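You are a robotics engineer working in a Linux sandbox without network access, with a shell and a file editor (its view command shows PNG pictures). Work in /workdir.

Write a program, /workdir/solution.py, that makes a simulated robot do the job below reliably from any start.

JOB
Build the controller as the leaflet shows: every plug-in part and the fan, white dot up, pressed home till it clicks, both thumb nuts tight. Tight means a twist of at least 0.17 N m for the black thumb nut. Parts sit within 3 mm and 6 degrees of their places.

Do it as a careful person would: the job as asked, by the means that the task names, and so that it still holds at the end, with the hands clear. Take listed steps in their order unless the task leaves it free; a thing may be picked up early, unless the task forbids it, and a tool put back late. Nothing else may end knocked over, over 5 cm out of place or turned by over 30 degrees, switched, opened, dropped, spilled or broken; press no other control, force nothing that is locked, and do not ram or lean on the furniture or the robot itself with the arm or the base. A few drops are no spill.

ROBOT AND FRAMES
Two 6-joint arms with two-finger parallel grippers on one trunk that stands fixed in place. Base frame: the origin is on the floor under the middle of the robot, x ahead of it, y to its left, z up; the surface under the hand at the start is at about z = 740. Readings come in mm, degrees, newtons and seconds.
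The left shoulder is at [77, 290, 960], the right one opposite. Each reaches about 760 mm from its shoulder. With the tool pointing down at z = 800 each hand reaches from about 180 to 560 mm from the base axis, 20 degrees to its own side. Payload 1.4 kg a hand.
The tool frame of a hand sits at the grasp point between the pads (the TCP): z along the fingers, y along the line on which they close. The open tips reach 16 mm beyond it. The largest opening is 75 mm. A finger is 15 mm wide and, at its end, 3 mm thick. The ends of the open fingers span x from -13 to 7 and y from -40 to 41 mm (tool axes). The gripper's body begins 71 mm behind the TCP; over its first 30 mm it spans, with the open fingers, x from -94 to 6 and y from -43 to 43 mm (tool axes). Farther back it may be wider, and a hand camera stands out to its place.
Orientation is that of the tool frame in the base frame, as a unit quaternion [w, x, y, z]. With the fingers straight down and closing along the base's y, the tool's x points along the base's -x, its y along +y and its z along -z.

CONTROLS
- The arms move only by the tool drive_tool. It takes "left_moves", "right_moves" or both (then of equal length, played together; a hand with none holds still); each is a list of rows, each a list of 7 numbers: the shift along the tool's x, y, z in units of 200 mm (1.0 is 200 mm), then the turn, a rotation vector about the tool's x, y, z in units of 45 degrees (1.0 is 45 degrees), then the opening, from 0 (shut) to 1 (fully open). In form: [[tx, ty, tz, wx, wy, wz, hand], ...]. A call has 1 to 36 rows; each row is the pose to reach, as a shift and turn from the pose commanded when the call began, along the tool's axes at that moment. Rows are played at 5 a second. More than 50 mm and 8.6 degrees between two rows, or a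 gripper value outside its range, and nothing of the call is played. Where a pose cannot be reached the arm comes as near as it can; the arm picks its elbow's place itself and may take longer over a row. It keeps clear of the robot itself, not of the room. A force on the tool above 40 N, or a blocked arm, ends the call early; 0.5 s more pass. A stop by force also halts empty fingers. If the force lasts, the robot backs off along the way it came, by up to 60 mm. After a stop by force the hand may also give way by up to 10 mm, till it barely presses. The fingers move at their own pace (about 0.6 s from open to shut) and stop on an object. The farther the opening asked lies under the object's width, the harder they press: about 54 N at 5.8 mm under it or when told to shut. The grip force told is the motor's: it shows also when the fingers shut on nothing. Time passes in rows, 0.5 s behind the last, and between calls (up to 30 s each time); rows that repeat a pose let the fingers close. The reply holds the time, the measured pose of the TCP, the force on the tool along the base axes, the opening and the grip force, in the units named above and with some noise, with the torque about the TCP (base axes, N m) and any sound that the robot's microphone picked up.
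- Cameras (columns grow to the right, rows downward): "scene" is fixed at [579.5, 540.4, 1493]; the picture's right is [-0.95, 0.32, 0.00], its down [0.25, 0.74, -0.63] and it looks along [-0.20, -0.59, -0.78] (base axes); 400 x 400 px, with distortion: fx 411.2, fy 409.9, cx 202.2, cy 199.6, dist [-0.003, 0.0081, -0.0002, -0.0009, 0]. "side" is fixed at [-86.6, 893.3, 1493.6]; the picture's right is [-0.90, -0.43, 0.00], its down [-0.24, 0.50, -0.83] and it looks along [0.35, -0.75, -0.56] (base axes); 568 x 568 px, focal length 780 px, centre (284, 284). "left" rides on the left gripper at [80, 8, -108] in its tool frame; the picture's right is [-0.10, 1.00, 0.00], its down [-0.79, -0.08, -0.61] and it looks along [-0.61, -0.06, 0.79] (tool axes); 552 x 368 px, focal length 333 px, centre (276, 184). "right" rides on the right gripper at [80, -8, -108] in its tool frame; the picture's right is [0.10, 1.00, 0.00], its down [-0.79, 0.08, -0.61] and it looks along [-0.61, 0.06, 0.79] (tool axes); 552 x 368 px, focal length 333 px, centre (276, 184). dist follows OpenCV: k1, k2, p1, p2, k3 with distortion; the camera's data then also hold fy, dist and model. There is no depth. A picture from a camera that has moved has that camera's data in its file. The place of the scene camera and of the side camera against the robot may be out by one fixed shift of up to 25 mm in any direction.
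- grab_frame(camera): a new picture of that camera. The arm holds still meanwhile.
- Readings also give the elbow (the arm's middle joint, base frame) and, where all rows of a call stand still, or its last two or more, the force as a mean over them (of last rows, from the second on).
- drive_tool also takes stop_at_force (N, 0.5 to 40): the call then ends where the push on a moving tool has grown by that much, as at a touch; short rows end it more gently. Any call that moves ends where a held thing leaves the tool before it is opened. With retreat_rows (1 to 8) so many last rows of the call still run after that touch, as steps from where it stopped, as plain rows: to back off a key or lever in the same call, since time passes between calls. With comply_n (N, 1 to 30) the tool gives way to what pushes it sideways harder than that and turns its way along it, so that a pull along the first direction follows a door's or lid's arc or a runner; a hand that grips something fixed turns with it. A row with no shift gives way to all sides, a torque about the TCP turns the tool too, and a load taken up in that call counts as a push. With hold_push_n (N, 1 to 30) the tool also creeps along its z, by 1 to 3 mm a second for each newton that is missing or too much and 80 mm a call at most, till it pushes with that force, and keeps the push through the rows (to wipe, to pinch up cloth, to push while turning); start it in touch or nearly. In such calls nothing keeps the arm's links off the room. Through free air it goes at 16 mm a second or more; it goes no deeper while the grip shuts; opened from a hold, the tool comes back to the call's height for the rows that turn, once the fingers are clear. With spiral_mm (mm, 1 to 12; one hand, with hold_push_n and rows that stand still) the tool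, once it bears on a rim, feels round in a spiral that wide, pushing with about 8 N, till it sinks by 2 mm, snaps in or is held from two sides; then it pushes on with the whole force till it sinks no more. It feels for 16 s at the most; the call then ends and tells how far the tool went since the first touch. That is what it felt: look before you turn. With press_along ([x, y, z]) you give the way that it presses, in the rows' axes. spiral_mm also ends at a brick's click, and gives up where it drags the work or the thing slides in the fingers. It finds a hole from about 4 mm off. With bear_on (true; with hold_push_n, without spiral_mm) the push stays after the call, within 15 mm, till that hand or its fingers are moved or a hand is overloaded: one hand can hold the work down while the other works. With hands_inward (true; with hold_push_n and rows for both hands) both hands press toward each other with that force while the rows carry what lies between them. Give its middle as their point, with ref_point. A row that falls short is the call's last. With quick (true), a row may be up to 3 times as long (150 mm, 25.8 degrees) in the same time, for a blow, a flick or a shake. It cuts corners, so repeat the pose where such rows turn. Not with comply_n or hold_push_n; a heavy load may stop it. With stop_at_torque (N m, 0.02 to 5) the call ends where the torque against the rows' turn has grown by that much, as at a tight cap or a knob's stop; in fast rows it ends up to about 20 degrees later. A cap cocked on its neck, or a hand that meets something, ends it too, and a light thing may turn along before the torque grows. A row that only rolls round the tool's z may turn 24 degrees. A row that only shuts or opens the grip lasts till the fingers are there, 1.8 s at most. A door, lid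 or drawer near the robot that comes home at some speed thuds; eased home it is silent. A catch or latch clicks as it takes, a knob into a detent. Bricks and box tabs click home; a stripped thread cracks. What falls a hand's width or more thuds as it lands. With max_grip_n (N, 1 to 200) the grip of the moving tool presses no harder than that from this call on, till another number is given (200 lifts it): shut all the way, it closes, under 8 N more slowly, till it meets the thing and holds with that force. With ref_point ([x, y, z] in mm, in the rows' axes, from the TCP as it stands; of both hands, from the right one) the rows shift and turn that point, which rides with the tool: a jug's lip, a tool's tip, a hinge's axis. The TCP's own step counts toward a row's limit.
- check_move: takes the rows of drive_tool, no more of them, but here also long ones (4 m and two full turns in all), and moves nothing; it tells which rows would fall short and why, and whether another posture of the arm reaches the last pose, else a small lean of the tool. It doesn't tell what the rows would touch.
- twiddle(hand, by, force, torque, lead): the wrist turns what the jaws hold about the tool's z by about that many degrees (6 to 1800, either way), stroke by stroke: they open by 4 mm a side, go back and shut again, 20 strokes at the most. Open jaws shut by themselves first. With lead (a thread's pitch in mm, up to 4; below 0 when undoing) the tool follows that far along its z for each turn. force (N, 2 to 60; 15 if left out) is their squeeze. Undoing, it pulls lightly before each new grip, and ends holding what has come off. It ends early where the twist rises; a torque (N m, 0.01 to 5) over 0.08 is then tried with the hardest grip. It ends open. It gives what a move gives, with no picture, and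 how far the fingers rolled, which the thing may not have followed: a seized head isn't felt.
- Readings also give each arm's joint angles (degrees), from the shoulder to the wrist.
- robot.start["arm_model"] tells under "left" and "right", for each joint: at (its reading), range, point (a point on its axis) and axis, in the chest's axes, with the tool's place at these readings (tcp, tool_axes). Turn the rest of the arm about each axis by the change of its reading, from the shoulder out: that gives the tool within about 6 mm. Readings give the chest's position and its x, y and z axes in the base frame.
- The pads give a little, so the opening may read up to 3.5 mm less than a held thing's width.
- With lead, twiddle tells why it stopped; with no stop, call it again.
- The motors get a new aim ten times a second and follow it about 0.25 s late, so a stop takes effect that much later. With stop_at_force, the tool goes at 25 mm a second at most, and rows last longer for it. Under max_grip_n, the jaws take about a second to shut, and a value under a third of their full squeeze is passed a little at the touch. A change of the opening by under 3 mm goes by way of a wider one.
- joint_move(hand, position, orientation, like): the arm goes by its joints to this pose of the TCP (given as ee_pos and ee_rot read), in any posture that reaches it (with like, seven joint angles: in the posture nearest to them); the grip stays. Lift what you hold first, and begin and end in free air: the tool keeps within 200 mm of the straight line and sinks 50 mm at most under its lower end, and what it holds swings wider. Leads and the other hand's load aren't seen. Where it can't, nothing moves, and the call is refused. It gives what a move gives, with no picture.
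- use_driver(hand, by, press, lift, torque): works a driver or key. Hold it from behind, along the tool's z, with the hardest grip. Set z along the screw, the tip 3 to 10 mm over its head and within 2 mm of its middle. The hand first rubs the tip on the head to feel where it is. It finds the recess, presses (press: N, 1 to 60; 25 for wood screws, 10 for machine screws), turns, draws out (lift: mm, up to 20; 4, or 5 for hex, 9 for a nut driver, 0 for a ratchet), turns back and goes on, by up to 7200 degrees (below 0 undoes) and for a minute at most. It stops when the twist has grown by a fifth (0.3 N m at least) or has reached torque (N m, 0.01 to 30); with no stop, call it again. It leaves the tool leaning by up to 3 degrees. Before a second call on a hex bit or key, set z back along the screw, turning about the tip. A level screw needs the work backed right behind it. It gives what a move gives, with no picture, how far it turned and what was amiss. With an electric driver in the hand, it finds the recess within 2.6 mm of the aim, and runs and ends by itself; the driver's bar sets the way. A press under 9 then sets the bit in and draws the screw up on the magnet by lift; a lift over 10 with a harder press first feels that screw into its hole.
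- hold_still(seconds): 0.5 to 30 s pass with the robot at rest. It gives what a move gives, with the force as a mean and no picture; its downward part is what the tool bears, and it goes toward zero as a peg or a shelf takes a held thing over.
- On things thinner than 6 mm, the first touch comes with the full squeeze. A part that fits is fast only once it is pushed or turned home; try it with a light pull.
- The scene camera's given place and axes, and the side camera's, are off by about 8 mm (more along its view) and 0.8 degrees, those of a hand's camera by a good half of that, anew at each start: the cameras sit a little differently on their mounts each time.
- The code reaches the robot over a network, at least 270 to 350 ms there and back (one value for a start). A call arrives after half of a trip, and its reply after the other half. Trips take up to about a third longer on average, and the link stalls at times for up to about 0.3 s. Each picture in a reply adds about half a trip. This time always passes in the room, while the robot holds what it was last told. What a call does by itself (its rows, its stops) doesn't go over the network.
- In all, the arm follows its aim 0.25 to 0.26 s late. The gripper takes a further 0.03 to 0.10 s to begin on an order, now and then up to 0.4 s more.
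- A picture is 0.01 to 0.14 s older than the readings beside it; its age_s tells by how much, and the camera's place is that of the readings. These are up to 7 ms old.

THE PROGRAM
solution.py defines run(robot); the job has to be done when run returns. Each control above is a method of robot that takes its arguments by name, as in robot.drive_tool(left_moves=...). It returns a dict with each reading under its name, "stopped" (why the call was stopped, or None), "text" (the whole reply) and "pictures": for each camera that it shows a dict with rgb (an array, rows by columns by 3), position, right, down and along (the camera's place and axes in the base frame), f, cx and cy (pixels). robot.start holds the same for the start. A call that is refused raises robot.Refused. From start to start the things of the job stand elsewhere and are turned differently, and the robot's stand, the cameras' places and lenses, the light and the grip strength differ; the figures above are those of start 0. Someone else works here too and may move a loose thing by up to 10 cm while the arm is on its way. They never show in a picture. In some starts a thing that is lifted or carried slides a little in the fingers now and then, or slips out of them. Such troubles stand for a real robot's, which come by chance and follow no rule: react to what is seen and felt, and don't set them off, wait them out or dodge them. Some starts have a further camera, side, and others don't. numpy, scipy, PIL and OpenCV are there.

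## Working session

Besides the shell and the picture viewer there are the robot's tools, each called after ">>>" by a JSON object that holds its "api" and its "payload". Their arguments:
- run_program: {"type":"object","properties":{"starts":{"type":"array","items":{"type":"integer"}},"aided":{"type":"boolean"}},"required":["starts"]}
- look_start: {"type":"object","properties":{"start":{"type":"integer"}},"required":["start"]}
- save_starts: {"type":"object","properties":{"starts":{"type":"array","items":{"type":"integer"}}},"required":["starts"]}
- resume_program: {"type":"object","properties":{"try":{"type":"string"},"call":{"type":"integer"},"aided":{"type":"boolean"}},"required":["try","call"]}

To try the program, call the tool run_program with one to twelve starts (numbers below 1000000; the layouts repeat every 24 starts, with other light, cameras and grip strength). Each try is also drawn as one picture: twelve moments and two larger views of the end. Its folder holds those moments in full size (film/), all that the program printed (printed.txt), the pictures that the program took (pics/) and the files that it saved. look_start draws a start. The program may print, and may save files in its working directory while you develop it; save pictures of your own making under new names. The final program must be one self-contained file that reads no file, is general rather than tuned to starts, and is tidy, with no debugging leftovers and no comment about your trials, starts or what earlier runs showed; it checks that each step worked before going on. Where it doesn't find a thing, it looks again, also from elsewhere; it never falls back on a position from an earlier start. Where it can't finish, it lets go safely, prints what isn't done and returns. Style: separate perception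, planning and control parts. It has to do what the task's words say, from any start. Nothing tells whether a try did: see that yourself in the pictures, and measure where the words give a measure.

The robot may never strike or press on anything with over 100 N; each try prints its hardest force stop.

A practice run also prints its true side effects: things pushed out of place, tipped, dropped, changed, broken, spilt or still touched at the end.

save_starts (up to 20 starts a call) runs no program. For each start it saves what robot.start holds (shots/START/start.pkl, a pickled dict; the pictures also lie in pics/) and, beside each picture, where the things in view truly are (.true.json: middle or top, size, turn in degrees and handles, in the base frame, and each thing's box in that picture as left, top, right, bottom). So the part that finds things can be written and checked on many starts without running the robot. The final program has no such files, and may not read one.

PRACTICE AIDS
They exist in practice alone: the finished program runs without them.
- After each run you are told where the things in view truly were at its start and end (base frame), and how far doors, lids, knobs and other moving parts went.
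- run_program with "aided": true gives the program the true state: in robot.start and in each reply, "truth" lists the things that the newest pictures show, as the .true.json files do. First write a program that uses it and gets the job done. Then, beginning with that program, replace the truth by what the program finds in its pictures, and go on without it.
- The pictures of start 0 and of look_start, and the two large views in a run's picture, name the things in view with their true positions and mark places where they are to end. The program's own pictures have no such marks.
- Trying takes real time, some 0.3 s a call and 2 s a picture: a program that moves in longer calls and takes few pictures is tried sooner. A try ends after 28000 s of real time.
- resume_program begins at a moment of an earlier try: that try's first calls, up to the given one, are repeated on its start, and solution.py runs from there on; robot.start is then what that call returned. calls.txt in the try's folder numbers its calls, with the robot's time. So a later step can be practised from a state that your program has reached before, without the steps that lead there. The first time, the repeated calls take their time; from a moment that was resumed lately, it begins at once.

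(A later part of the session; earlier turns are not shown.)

```bash
cd /workdir/dev; cat src/60_planning.py src/70_control.py
```

```text
# ======================================================================================================================
# Planning
# ======================================================================================================================

HOVER = 40.0
FINGER_PLAY = 4.0


def clearance(shape, poses, obstacles, enough=15.0):
    """How far a shape at each of the poses stays from the table and the obstacles, as far as that is under `enough`."""
    least = np.minimum(apply_each(poses, shape.corners)[..., 2].min(1) - TABLE_TOP, enough)
    backward = np.linalg.inv(poses)
    for other, T in obstacles:
        near = shape.distance(apply_each(backward, apply(T, [other.middle])))[:, 0] < other.radius + enough
        near &= least > -5
        if near.any():
            least[near] = np.minimum.reduce([least[near], other.distance(apply_each(inv(T) @ poses[near], shape.corners)).min(1),
                                             shape.distance(apply_each(backward[near] @ T, other.points)).min(1)])
    return least


def raised(tools, height):
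    """Tool poses drawn back upward, in the plane of the fingers."""
    closing = tools[..., :3, 1]
    above = tools.copy()
    above[..., :3, 3] += unit(UP - closing * closing[..., 2:]) * height
    return above


class Grasps:
    """The ways to pinch a kind of thing: the tool's `poses` in the thing's frame, the `widths`, and how poor each is."""

    def __init__(self, kind):
        found = []
        for axes, x, y, length, width, bottom, top in kind.holds:
            middle, size = np.array([x, y, (bottom + top) / 2]), np.array([length, width, top - bottom])
            for axis, sign in itertools.product(axes, (1, -1) if len(kind.symmetries) == 1 else (1,)):
                found += self.round_block(kind.shape, middle, size, sign * np.eye(3)['xy'.index(axis)])
        self.poses, self.widths, self.flaws = (np.array(column) for column in zip(*found))

    @staticmethod
    def round_block(shape, middle, size, closing):
        width, face_size = abs(closing @ size), size * (1 - np.abs(closing))
        cells = (np.arange(24) + 0.5) / 24 - 0.5
        face = middle + np.array([[u, u, v] for u in cells for v in cells]) * face_size
        cell_area = face_size[:2].sum() * face_size[2] / len(face)
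        poses, flaws = [], []
        for pitch in range(-180, 180, 5):
            R = np.array([np.cross(closing, -UP), closing, -UP]).T @ ry(pitch)
            x, _, z = (face @ R).T
            for depth, aside in itertools.product((4.5, 7, 10, 14), (0, -3, 3)):
                behind = z.min() + depth - z
                across = x - x[behind > 0].mean() - aside
                padded = (behind > 1) & (across < 5.5) & (across > -3.5 - 0.85 * behind)
                if padded.sum() * cell_area > 7:
                    poses.append(pose(R, R @ [x[behind > 0].mean() + aside, middle @ closing, z.min() + depth - 16]))
                    lever = np.linalg.norm((face[padded].mean(0) - middle)[:2])
                    flaws.append(3 / np.sqrt(padded.sum() * cell_area / 4) + 0.015 * lever ** 2 + 0.01 * aside ** 2)
        poses, fingers = np.array(poses), hand_shape(width + 0.6)
        free = np.minimum(fingers.distance(apply_each(np.linalg.inv(poses), shape.points)).min(1),
                          shape.distance(apply_each(poses, fingers.corners)).min(1)) > 0.2
        return [(T, width, flaw) for T, flaw, ok in zip(poses, flaws, free) if ok]


grasps_of = functools.lru_cache(None)(Grasps)


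class Stop:
    """A pose at which a thing is taken up or set down, with the cost of doing so by each hand with each grasp."""

    def __init__(self, world, thing, T, rise=HOVER):
        self.world, self.thing, self.pose, self.checked = world, thing, T, False
        self.grasps = grasps = grasps_of(thing.kind)
        self.turned = T @ thing.kind.symmetries
        self.tools = self.turned[:, None] @ grasps.poses
        self.costs = np.full((len(HANDS),) + self.tools.shape[:2], np.inf)
        downward, sideways = -self.tools[..., 2, 2], np.abs(self.tools[..., 2, 1])
        usable = (downward > 0.4) & (sideways < 0.75)
        tools = self.tools[usable]
        for k, hand in enumerate(HANDS):
            arm = world.arms[hand]
            posture = np.maximum(strain(arm.joints_for(tools)), strain(arm.joints_for(raised(tools, rise))))
            self.costs[k][usable] = 1.5 * posture + 2 * (1 - downward[usable])
        self.add_crowding([])

    def add_crowding(self, obstacles):
        for width in np.unique(self.grasps.widths):
            which = np.isfinite(self.costs).any(0) & (self.grasps.widths == width)
            if which.any():
                room = clearance(hand_shape(width, FINGER_PLAY), self.tools[which], obstacles, 8)
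                self.costs[:, which] += np.where(room > -2.5, np.exp(-room / 1.5) * (3 if obstacles else 0.01), np.inf)

    def check(self):
        """Adds the cost of coming close to the things around."""
        self.add_crowding(self.world.obstacles([self.thing]))
        self.checked = True
        return self

    def avoid(self, failures):
        """Makes grasps dearer that are like those that have failed here."""
        for hand, tool in failures:
            alike = (self.tools[..., :3, :3] * tool[:3, :3]).sum((-1, -2)) > 1 + 2 * np.cos(20 * RAD)
            self.costs[HANDS.index(hand)] += 1.5 * (alike & (np.linalg.norm(self.tools[..., :3, 3] - tool[:3, 3], axis=-1) < 30))
        return self

    def best(self):
        return self.costs.min(1)

    def turn(self, k, grasp):
        """The thing's own symmetry under which this hand has this grasp best."""
        return self.thing.kind.symmetries[self.costs[k, :, grasp].argmin()]


class Transfer:
    """One carry: the hand takes the thing at thing.pose @ take @ grasp and brings it to target @ leave @ grasp."""

    def __init__(self, start, end, k, grasp, final):
        self.thing, self.hand, self.final, self.target = start.thing, HANDS[k], final, end.pose
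        self.grasp, self.width = start.grasps.poses[grasp], start.grasps.widths[grasp]
        self.take, self.leave = start.turn(k, grasp), end.turn(k, grasp)


class Planner:
    REGRASP_COST = 3.0

    def __init__(self, world):
        self.world = world

    def transfer(self, thing, goal, rise, upright=False):
        """The first carry on the cheapest way to the goal, which may lead over free spots; None if there is no way."""
        start = Stop(self.world, thing, thing.pose).avoid(thing.failures).check()
        end = Stop(self.world, thing, goal, rise).avoid(thing.failures).check()
        grasps = start.grasps
        if upright:
            end.costs[..., (grasps.poses[:, 2, 2] > -0.999) | (np.linalg.norm(grasps.poses[:, :2, 3], axis=1) > 1)] = np.inf
        taking, finishing = start.best() + grasps.flaws, end.best() + grasps.flaws
        stops = [] if (taking + finishing).min() < self.REGRASP_COST + 2 else self.way_stations(thing)
        while True:
            costs = np.array([stop.best() for stop in stops]).reshape((-1,) + taking.shape)
            onward = [finishing]
            for _ in range(3 if stops else 0):
                rest = (costs + grasps.flaws + onward[-1]).min((1, 2)) + self.REGRASP_COST
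                onward.append((costs + rest[:, None, None]).min(0))
            totals = [(taking + cost).min() for cost in onward]
            if not np.isfinite(min(totals)):
                return None
            way, here = [], taking
            for level in range(int(np.argmin(totals)), -1, -1):
                k, grasp = np.unravel_index((here + onward[level]).argmin(), here.shape)
                if level == 0:
                    way.append((end, k, grasp))
                else:
                    index = (costs[:, k, grasp] + (costs + grasps.flaws + onward[level - 1]).min((1, 2))).argmin()
                    way.append((stops[index], k, grasp))
                    here = costs[index] + grasps.flaws
            unchecked = {stop for stop, _, _ in way if not stop.checked}
            if not unchecked:
                return Transfer(start, *way[0], final=len(way) == 1)
            for stop in unchecked:
                stop.check()

    def way_stations(self, thing):
        """Ways to set a thing down for a new grip: upright, and on its side if it stands on its head."""
        rests = [np.eye(3)] + ([rx(90), ry(90)] if thing.pose[2, 2] < -0.5 else [])
        yaws = [0] if thing.kind.round else range(0, 360, 30)
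        return [Stop(self.world, thing, resting(thing.shape, rz(yaw) @ R, *spot))
                for spot in self.free_spots(thing) for R in rests for yaw in yaws
                if R[2, 2] < 0.5 or yaw < 360 / len(thing.kind.symmetries)]

    def free_spots(self, thing, count=7):
        """Spots (x, y, ground) with room around them, some way apart, between the things that are known to lie on the table."""
        world, radius = self.world, np.linalg.norm(thing.shape.high[:2])
        known = np.vstack([apply(other.pose, other.shape.corners)[:, :2] for other in world.things] + [world.table_points])
        hull = cv2.convexHull(known.astype(np.float32))
        grid = [p for p in itertools.product(range(220, 560, 10), range(-400, 401, 10)) if cv2.pointPolygonTest(hull, p, True) > 10]
        spots = np.array([(x, y, world.ground(x, y)) for x, y in grid])
        room = np.minimum(np.abs(world.inside_mat(spots)) + 25, 60)
        for shape, T in world.obstacles([thing]):
            points = apply(T, shape.points)
            if points[:, 2].max() > TABLE_TOP + MAT_THICKNESS + 1:
                outline = cv2.convexHull(points[:, :2].astype(np.float32))
                room = np.minimum(room, [-cv2.pointPolygonTest(outline, (x, y), True) for x, y, _ in spots])
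        far = np.max([np.linalg.norm(spots[:, :2] - SHOULDER[hand][:2], axis=1) for hand in HANDS], 0)
        merit = np.where(room > radius + 20, room - 0.1 * np.maximum(far - 450, 0), -np.inf)
        chosen = []
        while len(chosen) < count and np.isfinite(merit.max()):
            chosen.append(spots[merit.argmax()])
            merit[np.linalg.norm(spots - chosen[-1], axis=1) < 70] = -np.inf
        return chosen

    def viewpoint(self, target, distance, hands=HANDS, earlier=(), prefer=None):
        """A hand and tool pose that show the target above the fingertips, from another side than the `earlier` cameras."""
        world, choices = self.world, []
        obstacles = world.obstacles()
        turns = np.array([pose(rz(yaw) @ rx(roll) @ ry(pitch) @ DOWN)
                          for yaw in range(-180, 180, 20) for pitch in range(-50, 31, 10) for roll in (-20, 0, 20)])
        for hand in hands:
            arm = world.arms[hand]
            ray = arm.eye[:3, :3] @ unit([0, -0.27, 1])
            tools = turns.copy()
            tools[:, :3, 3] = target - turns[:, :3, :3] @ (arm.eye[:3, 3] + distance * ray)
            sight = turns[:, :3, :3] @ ray
            cost = strain(arm.joints_for(tools)) + ((np.arccos(-sight[:, 2]) / RAD - 28) / 22) ** 2 + 0.5 * (hand != prefer)
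            for camera in earlier:
                cost += 2 * np.exp(-(np.arccos(np.clip(sight @ unit(target - camera[:3, 3]), -1, 1)) / RAD / 28) ** 2)
            some = [k for k in np.argsort(cost)[:40] if np.isfinite(cost[k])]
            if some:
                room = clearance(hand_shape(FULL_OPENING / 2, FULL_OPENING / 4), tools[some], obstacles, 25)
                line = target - sight[some, None] * np.arange(20, distance, 4)[:, None]
                hidden = np.min([np.full(len(some), 9.0)] + [shape.distance(apply(inv(T), line)).min(1) for shape, T in obstacles], 0) < 5
                choices += [(cost[k] + 1.5 * h + 3 * (r < 24), hand, tools[k]) for k, r, h in zip(some, room, hidden) if r > 12]
        return min(choices, key=lambda choice: choice[0])[1:] if choices else (None, None)

    def route(self, hand, start, end, opening):
        """Postures from start to end, close enough together for the robot, that arch over whatever is in the way."""
        arm, load, obstacles = self.world.arms[hand], self.world.load_of(hand), self.world.obstacles()
        best = None
        for lean, fold in ((0, 0), (4, 0), (8, 0), (13, 0), (19, 4), (26, 10), (34, 20)):
            def posture(share):
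                joints = start + share * (end - start)
                arch = np.sin(np.pi * share) ** 0.6 if 0 < share < 1 else 0.0
                joints = joints + arch * np.array([0, -lean, fold, lean - fold, 0, 0])
                return np.clip(joints, np.minimum(JOINT_LOW, np.minimum(start, end)), np.maximum(JOINT_HIGH, np.maximum(start, end)))
            fine = np.array([posture(share) for share in np.linspace(0, 1, 61)])
            tools = np.array([arm.true_pose(joints) for joints in fine])
            room = clearance(hand_shape(round(opening), 3), tools, obstacles, 25)
            if load:
                room = np.minimum(room, clearance(load.shape, tools @ load.grip, obstacles, 25))
            from_start, to_end = (np.linalg.norm(tools[:, :3, 3] - tools[k, :3, 3], axis=1) for k in (0, -1))
            wanted = np.minimum(22, np.minimum(room[0] - 2 + 0.2 * from_start, room[-1] - 2 + 0.2 * to_end))
            lack = (wanted - room).max()
            if best is None or lack < best[0]:
                best = lack, fine, tools
            if lack <= 0:
                break
        _, fine, tools = best
        steps = [twist(inv(a) @ b) for a, b in zip(tools, tools[1:])]
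        progress = np.cumsum([0] + [max(np.linalg.norm(s[:3]) / 38, np.linalg.norm(s[3:]) / 7.5, 1e-6) for s in steps])
        marks = np.linspace(0, progress[-1], int(progress[-1]) + 2)[1:]
        return np.array([np.interp(marks, progress, column) for column in fine.T]).T


# ======================================================================================================================
# Control
# ======================================================================================================================

class Link:
    """Passes calls to the robot and keeps its latest readings."""

    def __init__(self, robot):
        self.robot, self.reply = robot, robot.start

    def call(self, name, **arguments):
        self.reply = getattr(self.robot, name)(**arguments)
        return self.reply


class Hand:
    """Moves one hand to true poses, by way of its arm's model. `aim` is the pose that the robot was last told."""

    def __init__(self, link, world, name):
        self.link, self.world, self.name, self.arm = link, world, name, world.arms[name]
        self.opening, self.aim = FULL_OPENING, self.reading
        self.reported_mount = camera_mount(name)

    @property
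    def reading(self):
        return pose(from_quaternion(self.link.reply[self.name + '_ee_rot']), self.link.reply[self.name + '_ee_pos'])

    @property
    def joints(self):
        return joints_for(self.name, self.reading)

    @property
    def pose(self):
        return self.arm.true_pose(self.joints)

    @property
    def width(self):
        return float(self.link.reply[self.name + '_grip_width'])

    def reading_at(self, T):
        """What the robot reads when the tool is truly at T."""
        joints = self.arm.joints_for(T)
        return tool_pose(self.name, joints) if joints.any() else self.reading @ inv(self.pose) @ T

    def play(self, aims, **options):
        """Drives through poses as the robot reads them; True if nothing stopped it."""
        for first in range(0, len(aims), 36):
            some, backward = aims[first:first + 36], inv(self.aim)
            rows = [[*(twist(backward @ T) / ([200] * 3 + [45] * 3)).tolist(), self.opening / FULL_OPENING] for T in some]
            reply = self.link.call('drive_tool', **{self.name + '_moves': rows}, **options)
            on_track = not reply['stopped'] and 'hold_push_n' not in options and 'out of reach' not in reply['text']
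            self.aim = some[-1] if on_track else self.reading
            if reply['stopped']:
                return False
        return True

    def set_opening(self, opening, **options):
        self.opening = float(np.clip(opening, 0, FULL_OPENING))
        self.play([self.aim], **options)

    def line(self, T, step=25.0, start=None, **options):
        """Moves straight to T. Given the `start` that it was last sent to, it keeps the present trim of its aim."""
        trim = np.eye(4) if start is None else inv(self.reading_at(start)) @ self.aim
        start = self.arm.true_pose(joints_for(self.name, self.aim)) if start is None else start
        way = twist(inv(start) @ T)
        count = int(max(np.linalg.norm(way[:3]) / step, np.linalg.norm(way[3:]) / 6)) + 1
        return self.play([self.reading_at(blend(start, T, k / count)) @ trim for k in range(1, count + 1)], **options)

    def miss(self, T):
        """How far the tool is from T, in mm; a degree counts as 1.5 mm."""
        return np.linalg.norm(twist(inv(self.pose) @ T) * [1, 1, 1, 1.5, 1.5, 1.5])

    def settle(self, T, tolerance=0.8):
        """Trims the aim till the soft arm has truly come to T."""
        for _ in range(2):
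            if not tolerance < self.miss(T) < 12 or not self.play([self.aim @ untwist(0.55 * twist(inv(self.reading) @ self.reading_at(T)))]):
                break
        return self.miss(T)

    def follow(self, postures):
        return self.play([tool_pose(self.name, joints) for joints in postures])

    def relax(self):
        """In free air, a reading far from the aim means that the robot has been told another pose than was thought."""
        lag = twist(inv(self.aim) @ self.reading)
        if np.linalg.norm(lag[:3]) > 4 or np.linalg.norm(lag[3:]) > 1:
            self.aim = self.reading

    def picture(self, data=None):
        picture = Picture(data or self.link.robot.grab_frame(camera=self.name)['pictures'][self.name])
        picture.hand, picture.opening = self.name, self.width
        picture.joints = joints_for(self.name, picture.camera @ inv(self.reported_mount))
        return picture

    def push(self, force, moves=(np.eye(4),) * 5, **options):
        """Creeps downward till the tool pushes with that force, while it makes small moves (given in the room's frame)."""
        here = self.pose
        backward = inv(self.reading_at(here))
        along = unit((backward @ self.reading_at(shift(z=-5) @ here))[:3, 3])
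        aims = [self.aim @ backward @ self.reading_at(move @ here) for move in moves]
        if self.play(aims, hold_push_n=force, press_along=along.tolist(), **options) and 'spiral_mm' not in options:
            self.aim = aims[-1] @ shift(*along * ((inv(aims[-1]) @ self.reading)[:3, 3] @ along + 2))
        return self.link.reply
```

```bash
cd /workdir/dev; cat tj.py t7.py t10.py lib.py aid.py build.py pr.sh sh.sh
```

```text
class Job:
    def __init__(s,robot):
        s.world=World();s.link=Link(robot);s.planner=Planner(s.world);s.hands={h:Hand(s.link,s.world,h) for h in HANDS};s.truth=None
        for h,hand in s.hands.items():
            hand.reported_mount=camera_mount(h)
            hand.arm.eye,sup=locate_camera(Picture(robot.start['pictures'][h]),h,hand.width);print(h,'eye',twist(inv(camera_mount(h))@hand.arm.eye),sup)
    def look(s,hand,tag=''):
        r=s.link.robot.grab_frame(camera=hand.name);p=hand.picture(r['pictures'][hand.name]);s.truth=r.get('truth')
        d=twist(inv(hand.reading)@tool_pose(hand.name,p.joints))
        fits=s.world.observe(p)
        print(' look',tag,hand.name,d[:3],' '.join(f'{t.kind.name[:4]}:{f.support:.2f}/{f.surprise:.0f}' for t,f in fits.items()))
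        return fits
    def true(s,name,near):
        c=[x for x in s.truth or [] if kind_of(x)==name]
        return min(c,key=lambda x:np.linalg.norm(np.array(x['centre'])-near)) if c else None
    def go(s,hand,T,opening=None):
        if opening is not None: hand.opening=opening
        hand.relax();q=hand.arm.joints_for(T);ok=hand.follow(s.planner.route(hand.name,joints_for(hand.name,hand.aim),q,max(hand.opening,hand.width)))
        hand.relax()
        if not ok or hand.miss(T)>6: print('GO',hand.miss(T),brief(s.link.reply,hand.name))
    def park(s,hand):
        T=pose(rz(SIDE[hand.name]*50)@DOWN,[230,SIDE[hand.name]*480,960])
        if hand.miss(T)>60: s.go(hand,T)
    def use(s,name):
        s.park(s.hands[HANDS[1-HANDS.index(name)]]);return s.hands[name]
    def survey(s):
        for h in HANDS:
            hand=s.use(h)
            for x,y,z,pitch,yaw in((260,330,960,5,0),(420,300,980,-12,10),(400,110,980,-12,-15),(260,110,960,5,-15)):
                s.go(hand,pose(rz(yaw*SIDE[h])@ry(pitch)@DOWN,[x,y*SIDE[h],z]),0);s.look(hand,'survey')
            print(hand.arm.errors)
    def pick(s,tr):
        hand=s.use(tr.hand);th=tr.thing;s.world.put(th,th.pose@tr.take,spread(2,2,.3,.2,.2,3 if not th.kind.round else .01));tool=lambda:th.pose@tr.grasp
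        s.go(hand,raised(tool(),HOVER),tr.width+2*FINGER_PLAY);s.look(hand,'pre')
        x=s.true(th.kind.name,th.middle)
        if x: print('  belief-truth',th.middle-x['centre'],wrap(yaw_of(th.pose)-x['yaw'],180))
        hand.line(raised(tool(),14));hand.settle(raised(tool(),14),1)
        hand.line(tool(),8,raised(tool(),14));print('  down',twist(inv(tool())@hand.pose),brief(s.link.reply,tr.hand));hand.settle(tool(),.8)
        at=hand.pose;hand.set_opening(0);print('  shut',tr.width,twist(inv(at)@hand.pose),brief(s.link.reply,tr.hand))
        g=inv(hand.pose)@th.pose;n=inv(tr.grasp);mid=apply(g,th.shape.middle);mid[1]=apply(n,th.shape.middle)[1]
        g[:3,:3]=turn_onto(g[:3,:3]@n[1,:3],[0,1,0])@g[:3,:3];g[:3,3]=mid-g[:3,:3]@th.shape.middle
        th.hand,th.grip,th.grip_doubt=tr.hand,g,spread(1,.4,.7,.8,1,.8,frame=g)
        hand.line(raised(hand.pose,HOVER));print('  up',brief(s.link.reply,tr.hand))
        return hand
    def hover(s,hand,th,goal,height,sym):
        tool=lambda h:shift(0,0,h)@goal()@sym@inv(th.grip)
        s.go(hand,tool(height+15));hand.line(tool(height));hand.settle(tool(height),1.5)
        for k in range(3):
            g=th.grip;s.look(hand,'hover');print('  grip change',twist(th.grip@inv(g)),'miss',twist(inv(hand.pose)@tool(height)))
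            P=hand.pose@th.grip;x=s.true(th.kind.name,P[:3,3])
            if x: print('  belief-truth',apply(P,th.shape.middle)-x['centre'],wrap(yaw_of(P)-x['yaw'],180),x['tilt'],[(n,s.world.one(n).middle-s.true(n,0)['centre']) for n in('base','board') if s.true(n,0) and s.world.one(n) is not th])
            m=hand.miss(tool(height));hand.settle(tool(height),.6)
            if m<1.2: break
        return tool
    def report(s,tag,hand,th,goal):
        print('  '+tag,twist(inv(goal)@hand.pose@th.grip),brief(s.link.reply,hand.name))
    def release(s,hand,tr,up=HOVER):
        hand.set_opening(tr.width+2*FINGER_PLAY);hand.line(raised(hand.pose,up));print('  lag',twist(inv(hand.aim)@hand.reading))
def peck(s,hand,th,G,tool,tip,off=(0,0,0),turning=0):
    for k in range(12):
        r=0.55*np.sqrt(k);a=k*2.4;D=G@flat(off[0]+r*np.cos(a),off[1]+r*np.sin(a),0,off[2]+turning*r*np.sin(k*1.7))@inv(G)
        T=D@tool(tip+3)
        hand.line(T);hand.settle(T,1.0);at=twist(inv(G)@hand.pose@th.grip)
        hand.push(4,[np.eye(4)]*10);now=twist(inv(G)@hand.pose@th.grip);r=s.link.reply
        print(f'  peck {k} t{r["clock"]:.0f}',at[[0,1,2,5]],now[[0,1,2,5]],r[hand.name+'_wrist_force'],r[hand.name+'_ft_torque'])
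        if now[2]<tip-2.5: return True
def run(robot):
    s=resume0(robot);W=s.world;base=W.one('base');nuts=W.of_kind('nut')
    def tell(tag,hand,th,G):
        s.report(tag,hand,th,G)
        T=robot.grab_frame(camera='scene')['truth'];s.truth=T
        x=s.true('nut',G[:3,3]);b=s.true('base',0)
        print('     nut',x and (x['centre'],x['yaw'],x['tilt']),'base',b and (b['centre'],b['yaw']))
    for k,(x,y) in enumerate(POSTS):
        th=nuts.pop();goal=lambda:base.pose@shift(x,y,57.8);tr=s.planner.transfer(th,goal(),25,True);print('== nut',tr.hand,tr.final,tr.grasp[:3,3])
        hand=s.pick(tr)
        G=goal();yaws=np.arange(-360,360,5.);tools=np.array([G@shift(0,0,4)@pose(rz(a))@inv(th.grip) for a in yaws]);ok=np.isfinite(strain(hand.arm.joints_for(tools)))
        runs=[g for g in np.split(np.arange(len(ok)),np.flatnonzero(np.diff(ok))+1) if ok[g[0]]];g=max(runs,key=len);hi,lo=yaws[g[-1]]-5,yaws[g[0]]+5;print('range',lo,hi)
        tool=s.hover(hand,th,goal,18,pose(rz(hi)));G=goal()
        for off in(((2,0,0),(-1,2,0),(0,-2.5,0),(-2,-1,0),(0,0,0)) if k==0 else ((0,0,0),)):
            T=shift(*off)@tool(17.5);hand.line(T);hand.settle(T,1.5);hand.push(5,spiral_mm=4);s.report('spiral',hand,th,G@pose(rz(hi)))
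        if (hand.pose@th.grip)[2,3]-G[2,3]>12: peck(s,hand,th,G@pose(rz(hi)),tool,14.5)
        hand.push(3);tell('on',hand,th,G)
        if (hand.pose@th.grip)[2,3]-G[2,3]>12: return
        grip=th.grip;z=(hand.pose@grip)[2,3]-G[2,3];centre=(inv(G)@hand.pose@grip)[:2,3]
        at=lambda a,z:G@shift(*centre,z)@pose(rz(a))@inv(grip)
        for j in range(16):
            n=int((hi-lo)/8)+1;A=np.linspace(hi,lo,n+1)
            hand.opening=0
            ok=hand.play([hand.reading_at(at(a,z-(hi-a)/360-(1.5 if j==0 else 0))) for a in A[1:]],stop_at_torque=0.12)
            z-=(hi-lo)/360;tell(f'stroke {j} z{z:.1f}',hand,th,G)
            if not ok or hand.width<5: break
            hand.opening=33;B=np.linspace(lo,hi,int((hi-lo)/20)+2)
            rows=[hand.reading_at(at(lo,z))]*2+[hand.reading_at(at(a,z)) for a in B[1:]]
            try: hand.play(rows)
            except robot.Refused as e: print(e);hand.play(rows,quick=True)
            hand.settle(at(hi,z),1);b=twist(inv(at(hi,z))@hand.pose)
            hand.set_opening(0);print('     back',b[:3],'shut',twist(inv(at(hi,z))@hand.pose)[:3],hand.width)
        if hand.width<5: return
        a=yaw_of(inv(G)@hand.pose@grip);a=lo+(a-lo+20)%360-20
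        if a-lo<60:
            hand.opening=33;hand.play([hand.aim]*2+[hand.reading_at(at(b,z)) for b in np.linspace(a,hi,30)]);hand.set_opening(0);a=hi
        for j in range(14 if k==0 else 5):
            a-=3;hand.play([hand.reading_at(at(a,z))]*3);tell(f'tight {a:.0f}',hand,th,G)
        s.release(hand,tr);W.put(th,G,spread(1,1,2,1,1,2));s.look(hand,'after');print('  seated',twist(inv(G)@th.pose));W.attach(th,base,inv(base.pose)@th.pose)
SURVEY=((220,230,970,5,5),(300,200,990,0,45),(470,320,960,-27,0),(460,240,950,-10,30),(450,160,950,-7,20),(270,80,950,15,20))
def run(robot):
    import sys;sys.stdout=open('log.txt','w')
    s=Job(robot);W=s.world;T=robot.start['truth'];truth_world(W,T);recs=[]
    lf=Shape([Solid(*[[(x,y,z) for y,z in((150,-9),(290,255),(370,-9))] for x in(15,455)],WHITE)]);W.fixtures.append((lf,W.one('holders').pose))
    def shot(hand,tag):
        r=robot.grab_frame(camera=hand.name);d=r['pictures'][hand.name];p=hand.picture(d);fits=W.observe(p)
        recs.append(dict(hand=hand.name,data=d,opening=hand.width,camera=p.camera,tag=tag,truth=r.get('truth')))
        print(tag,hand.name,' '.join(f'{t.kind.name[:4]}:{f.support:.2f}' for t,f in fits.items()),flush=True)
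    try:
        for h in HANDS:
            hand=s.use(h)
            for x,y,z,pitch,yaw in SURVEY:
                s.go(hand,pose(rz(yaw*SIDE[h])@ry(pitch)@DOWN,[x,y*SIDE[h],z]),0);shot(hand,'survey')
        last='right'
        for th in sorted([t for t in W.things if t.kind.colour is not None],key=lambda t:t.pose[1,3]):
            cams=[]
            for k in range(2):
                h,tool=s.planner.viewpoint(th.middle,190,earlier=cams,prefer=last)
                if h is None: print('no view',th.kind.name,th.middle);continue
                last=h;hand=s.use(h);s.go(hand,tool,0);shot(hand,(th.kind.name,th.middle.round().tolist()));cams.append(recs[-1]['camera'])
    finally:
        pickle.dump(dict(start={k:v for k,v in robot.start.items()},recs=recs,world=[(t.kind.name,t.pose) for t in W.things],arms={h:(a.errors,a.eye) for h,a in W.arms.items()}),open('data.pkl','wb'))
import glob,sys,pickle,time
for _f in sorted(glob.glob('/workdir/dev/src/*.py')): exec(compile(open(_f).read(),_f,'exec'))
from sheet import sheet
from scipy.optimize import least_squares
np.set_printoptions(precision=2,suppress=True,linewidth=170)
def camT(p):
    R=np.array([p['right'],p['down'],p['along']]).T;u,_,v=np.linalg.svd(R)
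    return pose(u@v,p['position'])
def zoom(pic,outs,Xs,s=3,pad=12,bb=None,gamma=.7,size=None):
    ats=[o.locate(X)[1] for o,X in zip(outs,Xs)]
    if bb is None:
        al=np.vstack(ats);lo=np.maximum(al.min(0)-pad,0).astype(int);hi=np.minimum(al.max(0)+pad,[551,367]).astype(int)
    else: lo,hi=np.array(bb[:2]).astype(int).clip(0),np.array(bb[2:]).astype(int)
    im=(255*(pic.rgb[lo[1]:hi[1],lo[0]:hi[0]].clip(0,255)/255)**gamma).astype(np.uint8)
    if size: s=min(size[0]/im.shape[1],size[1]/im.shape[0])
    im=cv2.resize(im,None,fx=s,fy=s,interpolation=cv2.INTER_CUBIC)
    for o,X,at in zip(outs,Xs,ats):
        e=np.abs(o.misfit(X)[0]) if hasattr(o,'found') else np.zeros(len(at));t=o.trust if hasattr(o,'found') else np.ones(len(at))
        for p,ee,tt in zip(at,e,t):
            cv2.circle(im,tuple(int(v) for v in ((p-lo+.5)*s-.5)*16),16,(255,255,0) if ee<.6 and tt>.1 else (255,0,0),-1,cv2.LINE_AA,4)
    return im
DATA=[26,30,32,33,34,36,42,43,45,46]
def data(s): return pickle.load(open(f'/workdir/runs/019_start{s}/data.pkl','rb'))
def crop(rec,P,mm=40,size=110):
    p=Picture(rec['data']);c=apply(inv(rec['camera']),P);u=p.project(c);r=mm*p.f/c[2]
    M=np.array([[2*r/size,0,u[0]-r],[0,2*r/size,u[1]-r]]);return cv2.warpAffine(rec['data']['rgb'],M,(size,size),flags=cv2.INTER_CUBIC|cv2.WARP_INVERSE_MAP)
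def load(s):
    """pictures of a data set as the program would have them, with a fresh world"""
    D=data(s);W=World();P=[]
    for h in HANDS: W.arms[h].eye=D['arms'][h][1]
    for r in D['recs']:
        p=Picture(r['data']);p.hand,p.opening,p.tag,p.truth,p.good_camera=r['hand'],r['opening'],r['tag'],r['truth'],r['camera']
        p.joints=joints_for(p.hand,p.camera@inv(camera_mount(p.hand)));P.append(p)
    return D,W,P
exec(open('/workdir/dev/aid.py').read())
def setup(s):
    D,W,P=load(s);W,cf=pickle.load(open(f'/tmp/setup{s}.pkl','rb'))
    for t in W.things: t.kind=KINDS[t.kind.name];t.shape=t.kind.shape
    W.fixtures=[(TRUNK,np.eye(4))]
    for p,(c,f) in zip(P,cf): p.camera,p.free=c,f
    tw=dict(D['world']);G=W.one('base').pose@inv(tw['base'])
    return D,W,P,G
def mosaic(P,cell=2,z=745):
    V=TopView(P,cell);tot=0;n=1e-6
    for p in P:
        px,sh=V.pixels(p,z);tot=tot+sample(p.rgb,px)*sh[...,None];n=n+sh[...,None]
    return V,np.ascontiguousarray((tot/n).astype(np.uint8))
import pickle, time
np.set_printoptions(precision=2, suppress=True, linewidth=170)
NAMES={'fan bridge':'bridge','main board':'board','controller base':'base','thumb nut':'nut','black fan':'fan','terminal':'terminal','processor':'processor','driver':'driver','fuse':'fuse','spacer':'spacer','relay':'relay'}
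def kind_of(x): return next((v for n,v in NAMES.items() if n in x['name']),None)
def truth_world(W,T):
    for x in T:
        k=KINDS[kind_of(x)];P=flat(0,0,0,x['yaw']);P[:3,3]=np.array(x['centre'])-P[:3,:3]@k.shape.middle
        P[2,3]={'board':758.6,'base':755.8,'bridge':760}.get(k.name,740 if x['foot_top_z'][0]<744 else 749)
        W.put(Thing(k,P),P,spread(1,1,.2,.2,.2,.7))
    if W.one('board'):
        b=W.one('board').pose;P=flat(b[0,3]-40,b[1,3]+237,749,-90);W.put(Thing(KINDS['holders'],P),P,spread(2,2,.01,.01,.01,1))
def brief(r,h):
    t=[l for l in r['text'].splitlines() if not any(l.startswith(k) for k in('left_','right_','chest','clock','truth'))]
    return f"t{r['clock']:.0f} pos{np.array(r[h+'_ee_pos'])} F{np.array(r[h+'_wrist_force'])} T{np.array(r[h+'_ft_torque'])} w{r[h+'_grip_width']} g{r[h+'_finger_force']} {r['stopped']} | "+' '.join(t)[:400]
import sys,glob
s=''.join(open(f).read() for f in sorted(glob.glob('/workdir/dev/src/*.py')))
for t in sys.argv[1:]: s+='\n\n'+open('/workdir/dev/'+t).read()
open('/workdir/solution.py','w').write(s.rstrip()+'\n')
compile(s,'solution','exec');print(len(s.splitlines()),'lines')
#!/bin/bash
sed -E "s/(left|right) joints allow a turn about the tool's z of: \[[^]]*\]//g; s/stops so far: [0-9]+, the hardest at [0-9]+ N//; s/; the commanded pose is now the measured one//g; s/'(name|size)': [^,]*(, [0-9.]+, [0-9.]+\])?, //g; s/(stopped in row.*)(\|.*)stopped in row.*/\1\2/; s/stopped in row [0-9]+ \([a-z]+ hand\): //g; s/it sank and bears again, or is held from two sides/SANK/; s/the (left|right) tool went since the first touch/went/; s/\| +$//; s/ +/ /g" /workdir/runs/$1/printed.txt
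#!/bin/bash
/workdir/dev/pr.sh $1 | sed -E 's/pos\[[^]]*\]//; s/ base \(\[411.0, -73.0, 788.0\], -90.0\)//; s/ (None|\|) *$//' | grep -v -E 'look|grip ch|belief' | cut -c1-${2:-190} | awk '/^ nut/{printf "%s", $0; next} /^ back/{printf "%s", $0; next} {printf "\n%s", $0}'
```

```bash
cd /workdir/dev; cat d2.py d4.py d5.py d6.py
```

```text
from lib import *
for s in [int(a) for a in sys.argv[1:]] or DATA:
    D,W,P=load(s);tw=dict(D['world']);t=time.time();F=Finder(W)
    for p in P[:12]: W.observe(p)
    if len(sys.argv)>1:
      for n,h in F.STANDING.items():
        k=KINDS[n];o=[]
        for sc,p,X in F.sightings(P[:12],k,740+h,spread(6,6,20,4,4,4)):
            e=twist(inv(inv(p.good_camera)@tw[n])@X);o.append(f'{P.index(p)}:{sc:.0f}:{np.linalg.norm(e[:3]):.0f}/{wrap(e[5],360/len(k.symmetries)):.0f}')
        print(n,*o)
    t=time.time();F.set_up(P[:12])
    print(s,round(time.time()-t,1),[(t.kind.name,twist(inv(tw[t.kind.name])@t.pose)[[0,1,2,5]].round(1).tolist()) for t in W.things])
    G=W.one('base').pose@inv(tw['base'])
    print('   cams',np.array([np.linalg.norm(apply(p.camera,[0,0,330])-apply(G@p.good_camera,[0,0,330])) for p in P[:12]]).round(1))
    pickle.dump((W,[(p.camera,p.free) for p in P[:12]]),open(f'/tmp/setup{s}.pkl','wb'))
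from lib import *
ims=[]
for s in DATA:
    D,W,P,G=setup(s);F=Finder(W);t=time.time();F.find_fixtures(P[:12]);print(s,round(time.time()-t,1),W.fixtures[1][1][:3,3],yaw_of(W.fixtures[1][1]),len(W.fixtures))
    V,im=mosaic(P[:12]);px=lambda q:np.round((q[...,:2]-V.xy[0,0])[...,::-1]/V.cell).astype(np.int32)
    for sh,T in W.fixtures[1:]: cv2.polylines(im,[cv2.convexHull(px(apply(T,sh.corners)))],True,(255,0,0))
    V2=TopView(P[:12],2.5);V2.allowed=F.open_cells(V2)
    for k in KINDS.values():
        if k.colour is not None and k.name!='spacer':
            sp=F.spots(V2,k,k.count+2);tr=[apply(G,x['centre']) for x in D['start']['truth'] if kind_of(x)==k.name]
            print('   ',k.name,' '.join(f"{sc:.2f}:{min(np.linalg.norm((q-t)[:2]) for t in tr):.0f}" for sc,q in sp),end=' |')
            for sc,q in sp: cv2.putText(im,k.name[:2],tuple(px(q)),0,.35,(255,255,0))
    print(round(time.time()-t,1));ims.append(im)
sheet(ims,3,labels=DATA)
from lib import *
def err(D,G,k,T,truth=None):
    m=apply(inv(G)@T,k.shape.middle);x=min([x for x in truth or D['start']['truth'] if kind_of(x)==k.name],key=lambda x:np.linalg.norm(m-x['centre']))
    per=360/len(k.symmetries);tl=angle_between(T[:3,2],UP)
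    return np.linalg.norm((m-x['centre'])[:2]),(m-x['centre'])[2],0 if k.round else wrap(yaw_of(inv(G)@T)-x['yaw'],per),tl,x['tilt']
def fmt(e): return '(%.0f %.0f y%.0f t%.0f/%.0f)'%e
if __name__=='__main__':
  for s in [int(a) for a in sys.argv[1:]] or DATA:
    D,W,P,G=setup(s);F=Finder(W);F.find_fixtures(P[:12]);t=time.time()
    V=TopView(P[:12],2.5);V.allowed=F.open_cells(V)&(V.xy[...,0]<790)
    for n in 'fan nut processor driver fuse relay terminal'.split():
        k=KINDS[n];res=[]
        for sc,q in F.spots(V,k,k.count+1):
            f=F.identify(P[:12],k,q,False)
            if f: res.append(f)
        res.sort(key=lambda f:-f[0][0])
        for j,f in enumerate(res):
            e=err(D,G,k,f[0][1]);bad=e[0]>3 or abs(e[1])>2.5 or abs(e[3]-e[4])>10 or (abs(e[2])>6 and e[4]<10)
            if j<k.count: W.put(Thing(k,f[0][1]),f[0][1],spread(2,2,2,2,2,4))
            if bad or len(sys.argv)>1: print(s,n,'EXTRA' if j>=k.count else '',' '.join(f'{x[2]:.2f}+{x[3]:.2f}{fmt(err(D,G,k,x[1]))}' for x in f[:1 if j>=k.count else 3]))
        if len(res)<k.count: print(s,n,'MISSING')
    print(s,'time',time.time()-t);t=time.time()
    k=KINDS['spacer'];V=TopView(P[:12],1.5);V.allowed=F.open_cells(V)&(V.xy[...,0]<790);g=W.ground(V.xy)
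    for tilt,yw in((0,(0,1)),(90,(0,180))):
        print('   spacer',tilt,' '.join(f'{sc:.2f}+{F.polish(sorted(P[:12],key=lambda p:-p.shows(p.project(apply(inv(p.camera)@T,k.shape.points))).mean())[:3],k,T,True)[1]:.2f}:{err(D,G,k,T)[0]:.0f}' for sc,T in sweep(V,k.shape,g,tilt,yw,4)),round(time.time()-t,1))
from lib import *
exec(open('/workdir/dev/d5.py').read().split("if __name__")[0].replace('from lib import *',''))
for s in [int(a) for a in sys.argv[1:]] or DATA:
    D,W,P,G=setup(s);F=Finder(W);F.find_fixtures(P[:12]);t=time.time()
    V=TopView(P[:12],2.5);V.allowed=F.open_cells(V)&(V.xy[...,0]<790)
    for n in 'fan nut processor driver fuse relay terminal'.split():
        k=KINDS[n];res=[f for f in [F.identify(P[:12],k,q,False) for sc,q in F.spots(V,k,k.count+1)] if f]
        res.sort(key=lambda f:-f[0][0])
        for f in res[:k.count]: W.put(Thing(k,f[0][1]),f[0][1],spread(2,2,2,2,2,4))
        if len(res)<k.count: print(s,n,'MISSING')
        if n=='processor': print(s,n,[' '.join(f'{x[2]:.2f}+{x[3]:.2f}{fmt(err(D,G,k,x[1]))}' for x in f[:2]) for f in res])
    pickle.dump((W,[(p.camera,p.free) for p in P[:12]]),open(f'/tmp/found{s}.pkl','wb'))
    t=time.time();cnt=0
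    for a,b in zip(P[12::2],P[13::2]):
        k=KINDS[a.tag[0]]
        if k.name=='spacer' or not W.of_kind(k.name): continue
        G=W.one('base').pose@inv(dict(D['world'])['base'])
        th=min(W.of_kind(k.name),key=lambda t:np.linalg.norm(t.middle-apply(G,a.tag[1])));W.things.remove(th)
        for p in(a,b): W.observe(p)
        G=W.one('base').pose@inv(dict(D['world'])['base'])
        f=F.identify([a,b],k,th.middle,True);cnt+=1
        if not f: print(s,k.name,'NONE');continue
        W.put(th,f[0][1],spread(1,1,1,1,1,2));e=err(D,G,k,f[0][1],b.truth);bad=e[0]>3 or abs(e[1])>2 or abs(e[3]-e[4])>4 or (abs(e[2])>4 and e[4]<10) or f[0][3]<.6
        same=lambda x:np.einsum('ij,sij->s',x[1][:3,:3],f[0][1][:3,:3]@k.symmetries[:,:3,:3]).max()>1+2*np.cos(12*RAD)
        close=any(x[0]>f[0][0]-.08 and not same(x) for x in f[1:])
        if bad or close or e[4]>5: print(s,k.name,'BAD' if bad else '',' '.join(f'{x[2]:.2f}+{x[3]:.2f}{"L" if x[4] else ""}{fmt(err(D,G,k,x[1],b.truth))}' for x in f[:3]))
    print(s,'time',round((time.time()-t)/cnt,1))
```

View /workdir/start0/pics/000_side.png

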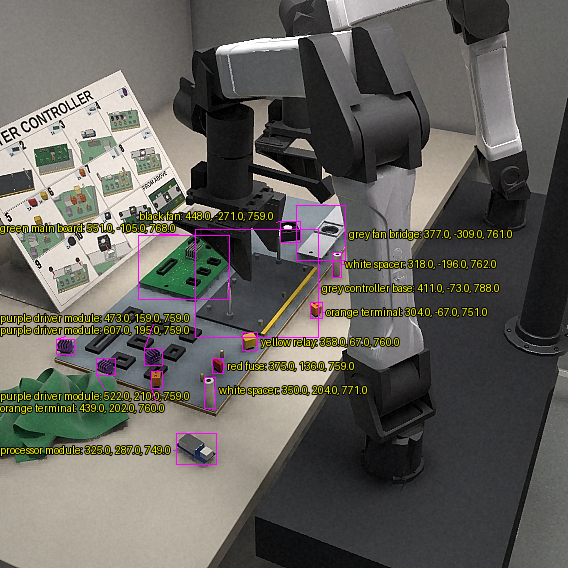

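```bash
cd /workdir; cat dev/sheet.py; ls runs | tail -30; cat runs/019_start26/calls.txt | head -20; grep -n "resume0" -r dev/*.py | head; sed -n 1,40p dev/t5.py | cut -c1-220
```

```text
import sys,pickle,cv2,numpy as np
def sheet(ims,cols=3,out='/workdir/pics/m.png',labels=None):
    h=max(i.shape[0] for i in ims);w=max(i.shape[1] for i in ims);n=len(ims);r=(n+cols-1)//cols
    W=np.zeros((r*h,cols*w,3),np.uint8)
    for k,i in enumerate(ims):
        y,x=(k//cols)*h,(k%cols)*w;W[y:y+i.shape[0],x:x+i.shape[1]]=i
        if labels is not None: cv2.putText(W,str(labels[k]),(x+3,y+14),0,0.5,(255,255,0),1,cv2.LINE_AA)
    cv2.imwrite(out,W[...,::-1])
if __name__=='__main__':
    L=pickle.load(open(sys.argv[1]+'/log.pkl','rb'));ids=[int(a) for a in sys.argv[3:]]
    s=float(sys.argv[2])
    sheet([cv2.resize(L[i]['pic']['rgb'],None,fx=s,fy=s,interpolation=cv2.INTER_CUBIC) for i in ids],max(1,int(1700/552/s)),labels=[f"{i} {L[i]['tag']}" for i in ids])
002_start1
004_start0
005_start0
006_start13
006_start3
007_start18
008_start3
009_start0
010_start0
011_start0
012_start0
013_start0
013_start7
014_start0
015_start0
016_start0
017_start0
018_start0
019_start26
019_start30
019_start32
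019_start33
019_start34
019_start36
019_start42
019_start43
019_start45
019_start46
1 3.1 s drive_tool
2 5.2 s drive_tool
3 5.5 s grab_frame
4 8.3 s drive_tool
5 8.8 s grab_frame
6 11.6 s drive_tool
7 12.0 s grab_frame
8 14.3 s drive_tool
9 14.7 s grab_frame
10 16.4 s drive_tool
11 16.8 s grab_frame
12 19.3 s drive_tool
13 19.7 s grab_frame
14 23.4 s drive_tool
15 26.1 s drive_tool
16 26.6 s grab_frame
17 29.2 s drive_tool
18 29.5 s grab_frame
19 32.4 s drive_tool
20 32.7 s grab_frame
dev/t7.py:10:    s=resume0(robot);W=s.world;base=W.one('base');nuts=W.of_kind('nut')
dev/tr0.py:1:def resume0(robot):
class Job:
    def __init__(s,robot):
        s.world=World();s.link=Link(robot);s.planner=Planner(s.world);s.hands={h:Hand(s.link,s.world,h) for h in HANDS};s.truth=None
        for h,hand in s.hands.items():
            hand.reported_mount=camera_mount(h)
            hand.arm.eye,sup=locate_camera(Picture(robot.start['pictures'][h]),h,hand.width);print(h,'eye',twist(inv(camera_mount(h))@hand.arm.eye),sup)
    def look(s,hand,tag=''):
        r=s.link.robot.grab_frame(camera=hand.name);p=hand.picture(r['pictures'][hand.name]);s.truth=r.get('truth')
        d=twist(inv(hand.reading)@tool_pose(hand.name,p.joints))
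        fits=s.world.observe(p)
        print(' look',tag,hand.name,d[:3],' '.join(f'{t.kind.name[:4]}:{f.support:.2f}/{f.surprise:.0f}' for t,f in fits.items()))
        return fits
    def true(s,name,near):
        c=[x for x in s.truth or [] if kind_of(x)==name]
        return min(c,key=lambda x:np.linalg.norm(np.array(x['centre'])-near)) if c else None
    def go(s,hand,T,opening=None):
        if opening is not None: hand.opening=opening
        q=hand.arm.joints_for(T);ok=hand.follow(s.planner.route(hand.name,hand.joints,q,max(hand.opening,hand.width)))
        if not ok or hand.miss(T)>6: print('GO',hand.miss(T),brief(s.link.reply,hand.name))
    def park(s,hand):
        T=pose(rz(SIDE[hand.name]*50)@DOWN,[230,SIDE[hand.name]*480,960])
        if hand.miss(T)>60: s.go(hand,T)
    def use(s,name):
        s.park(s.hands[HANDS[1-HANDS.index(name)]]);return s.hands[name]
    def survey(s):
        for h in HANDS:
            hand=s.use(h)
            for x,y,z,pitch,yaw in((270,330,990,15,0),(410,300,980,5,10),(400,110,980,5,-15),(260,100,990,15,-15)):
                s.go(hand,pose(rz(yaw*SIDE[h])@ry(pitch)@DOWN,[x,y*SIDE[h],z]),0);s.look(hand,'survey')
            print(hand.arm.errors)
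    def pick(s,tr):
        hand=s.use(tr.hand);th=tr.thing;tool=lambda:th.pose@tr.take@tr.grasp
        s.go(hand,raised(tool(),HOVER),tr.width+2*FINGER_PLAY);s.look(hand,'pre')
        x=s.true(th.kind.name,th.middle)
        if x: print('  belief-truth',th.middle-x['centre'],wrap(yaw_of(th.pose)-x['yaw'],180))
        hand.line(raised(tool(),14));hand.settle(raised(tool(),14),1)
        hand.line(tool(),8);print('  down',twist(inv(tool())@hand.pose),brief(s.link.reply,tr.hand));hand.settle(tool(),.8)
        at=hand.pose;hand.set_opening(0);print('  shut',tr.width,twist(inv(at)@hand.pose),brief(s.link.reply,tr.hand))
        g=inv(at)@th.pose;n=inv(tr.take@tr.grasp);mid=apply(g,th.shape.middle);mid[1]=apply(n,th.shape.middle)[1]
        g[:3,:3]=turn_onto(g[:3,:3]@n[1,:3],[0,1,0])@g[:3,:3];g[:3,3]=mid-g[:3,:3]@th.shape.middle
```

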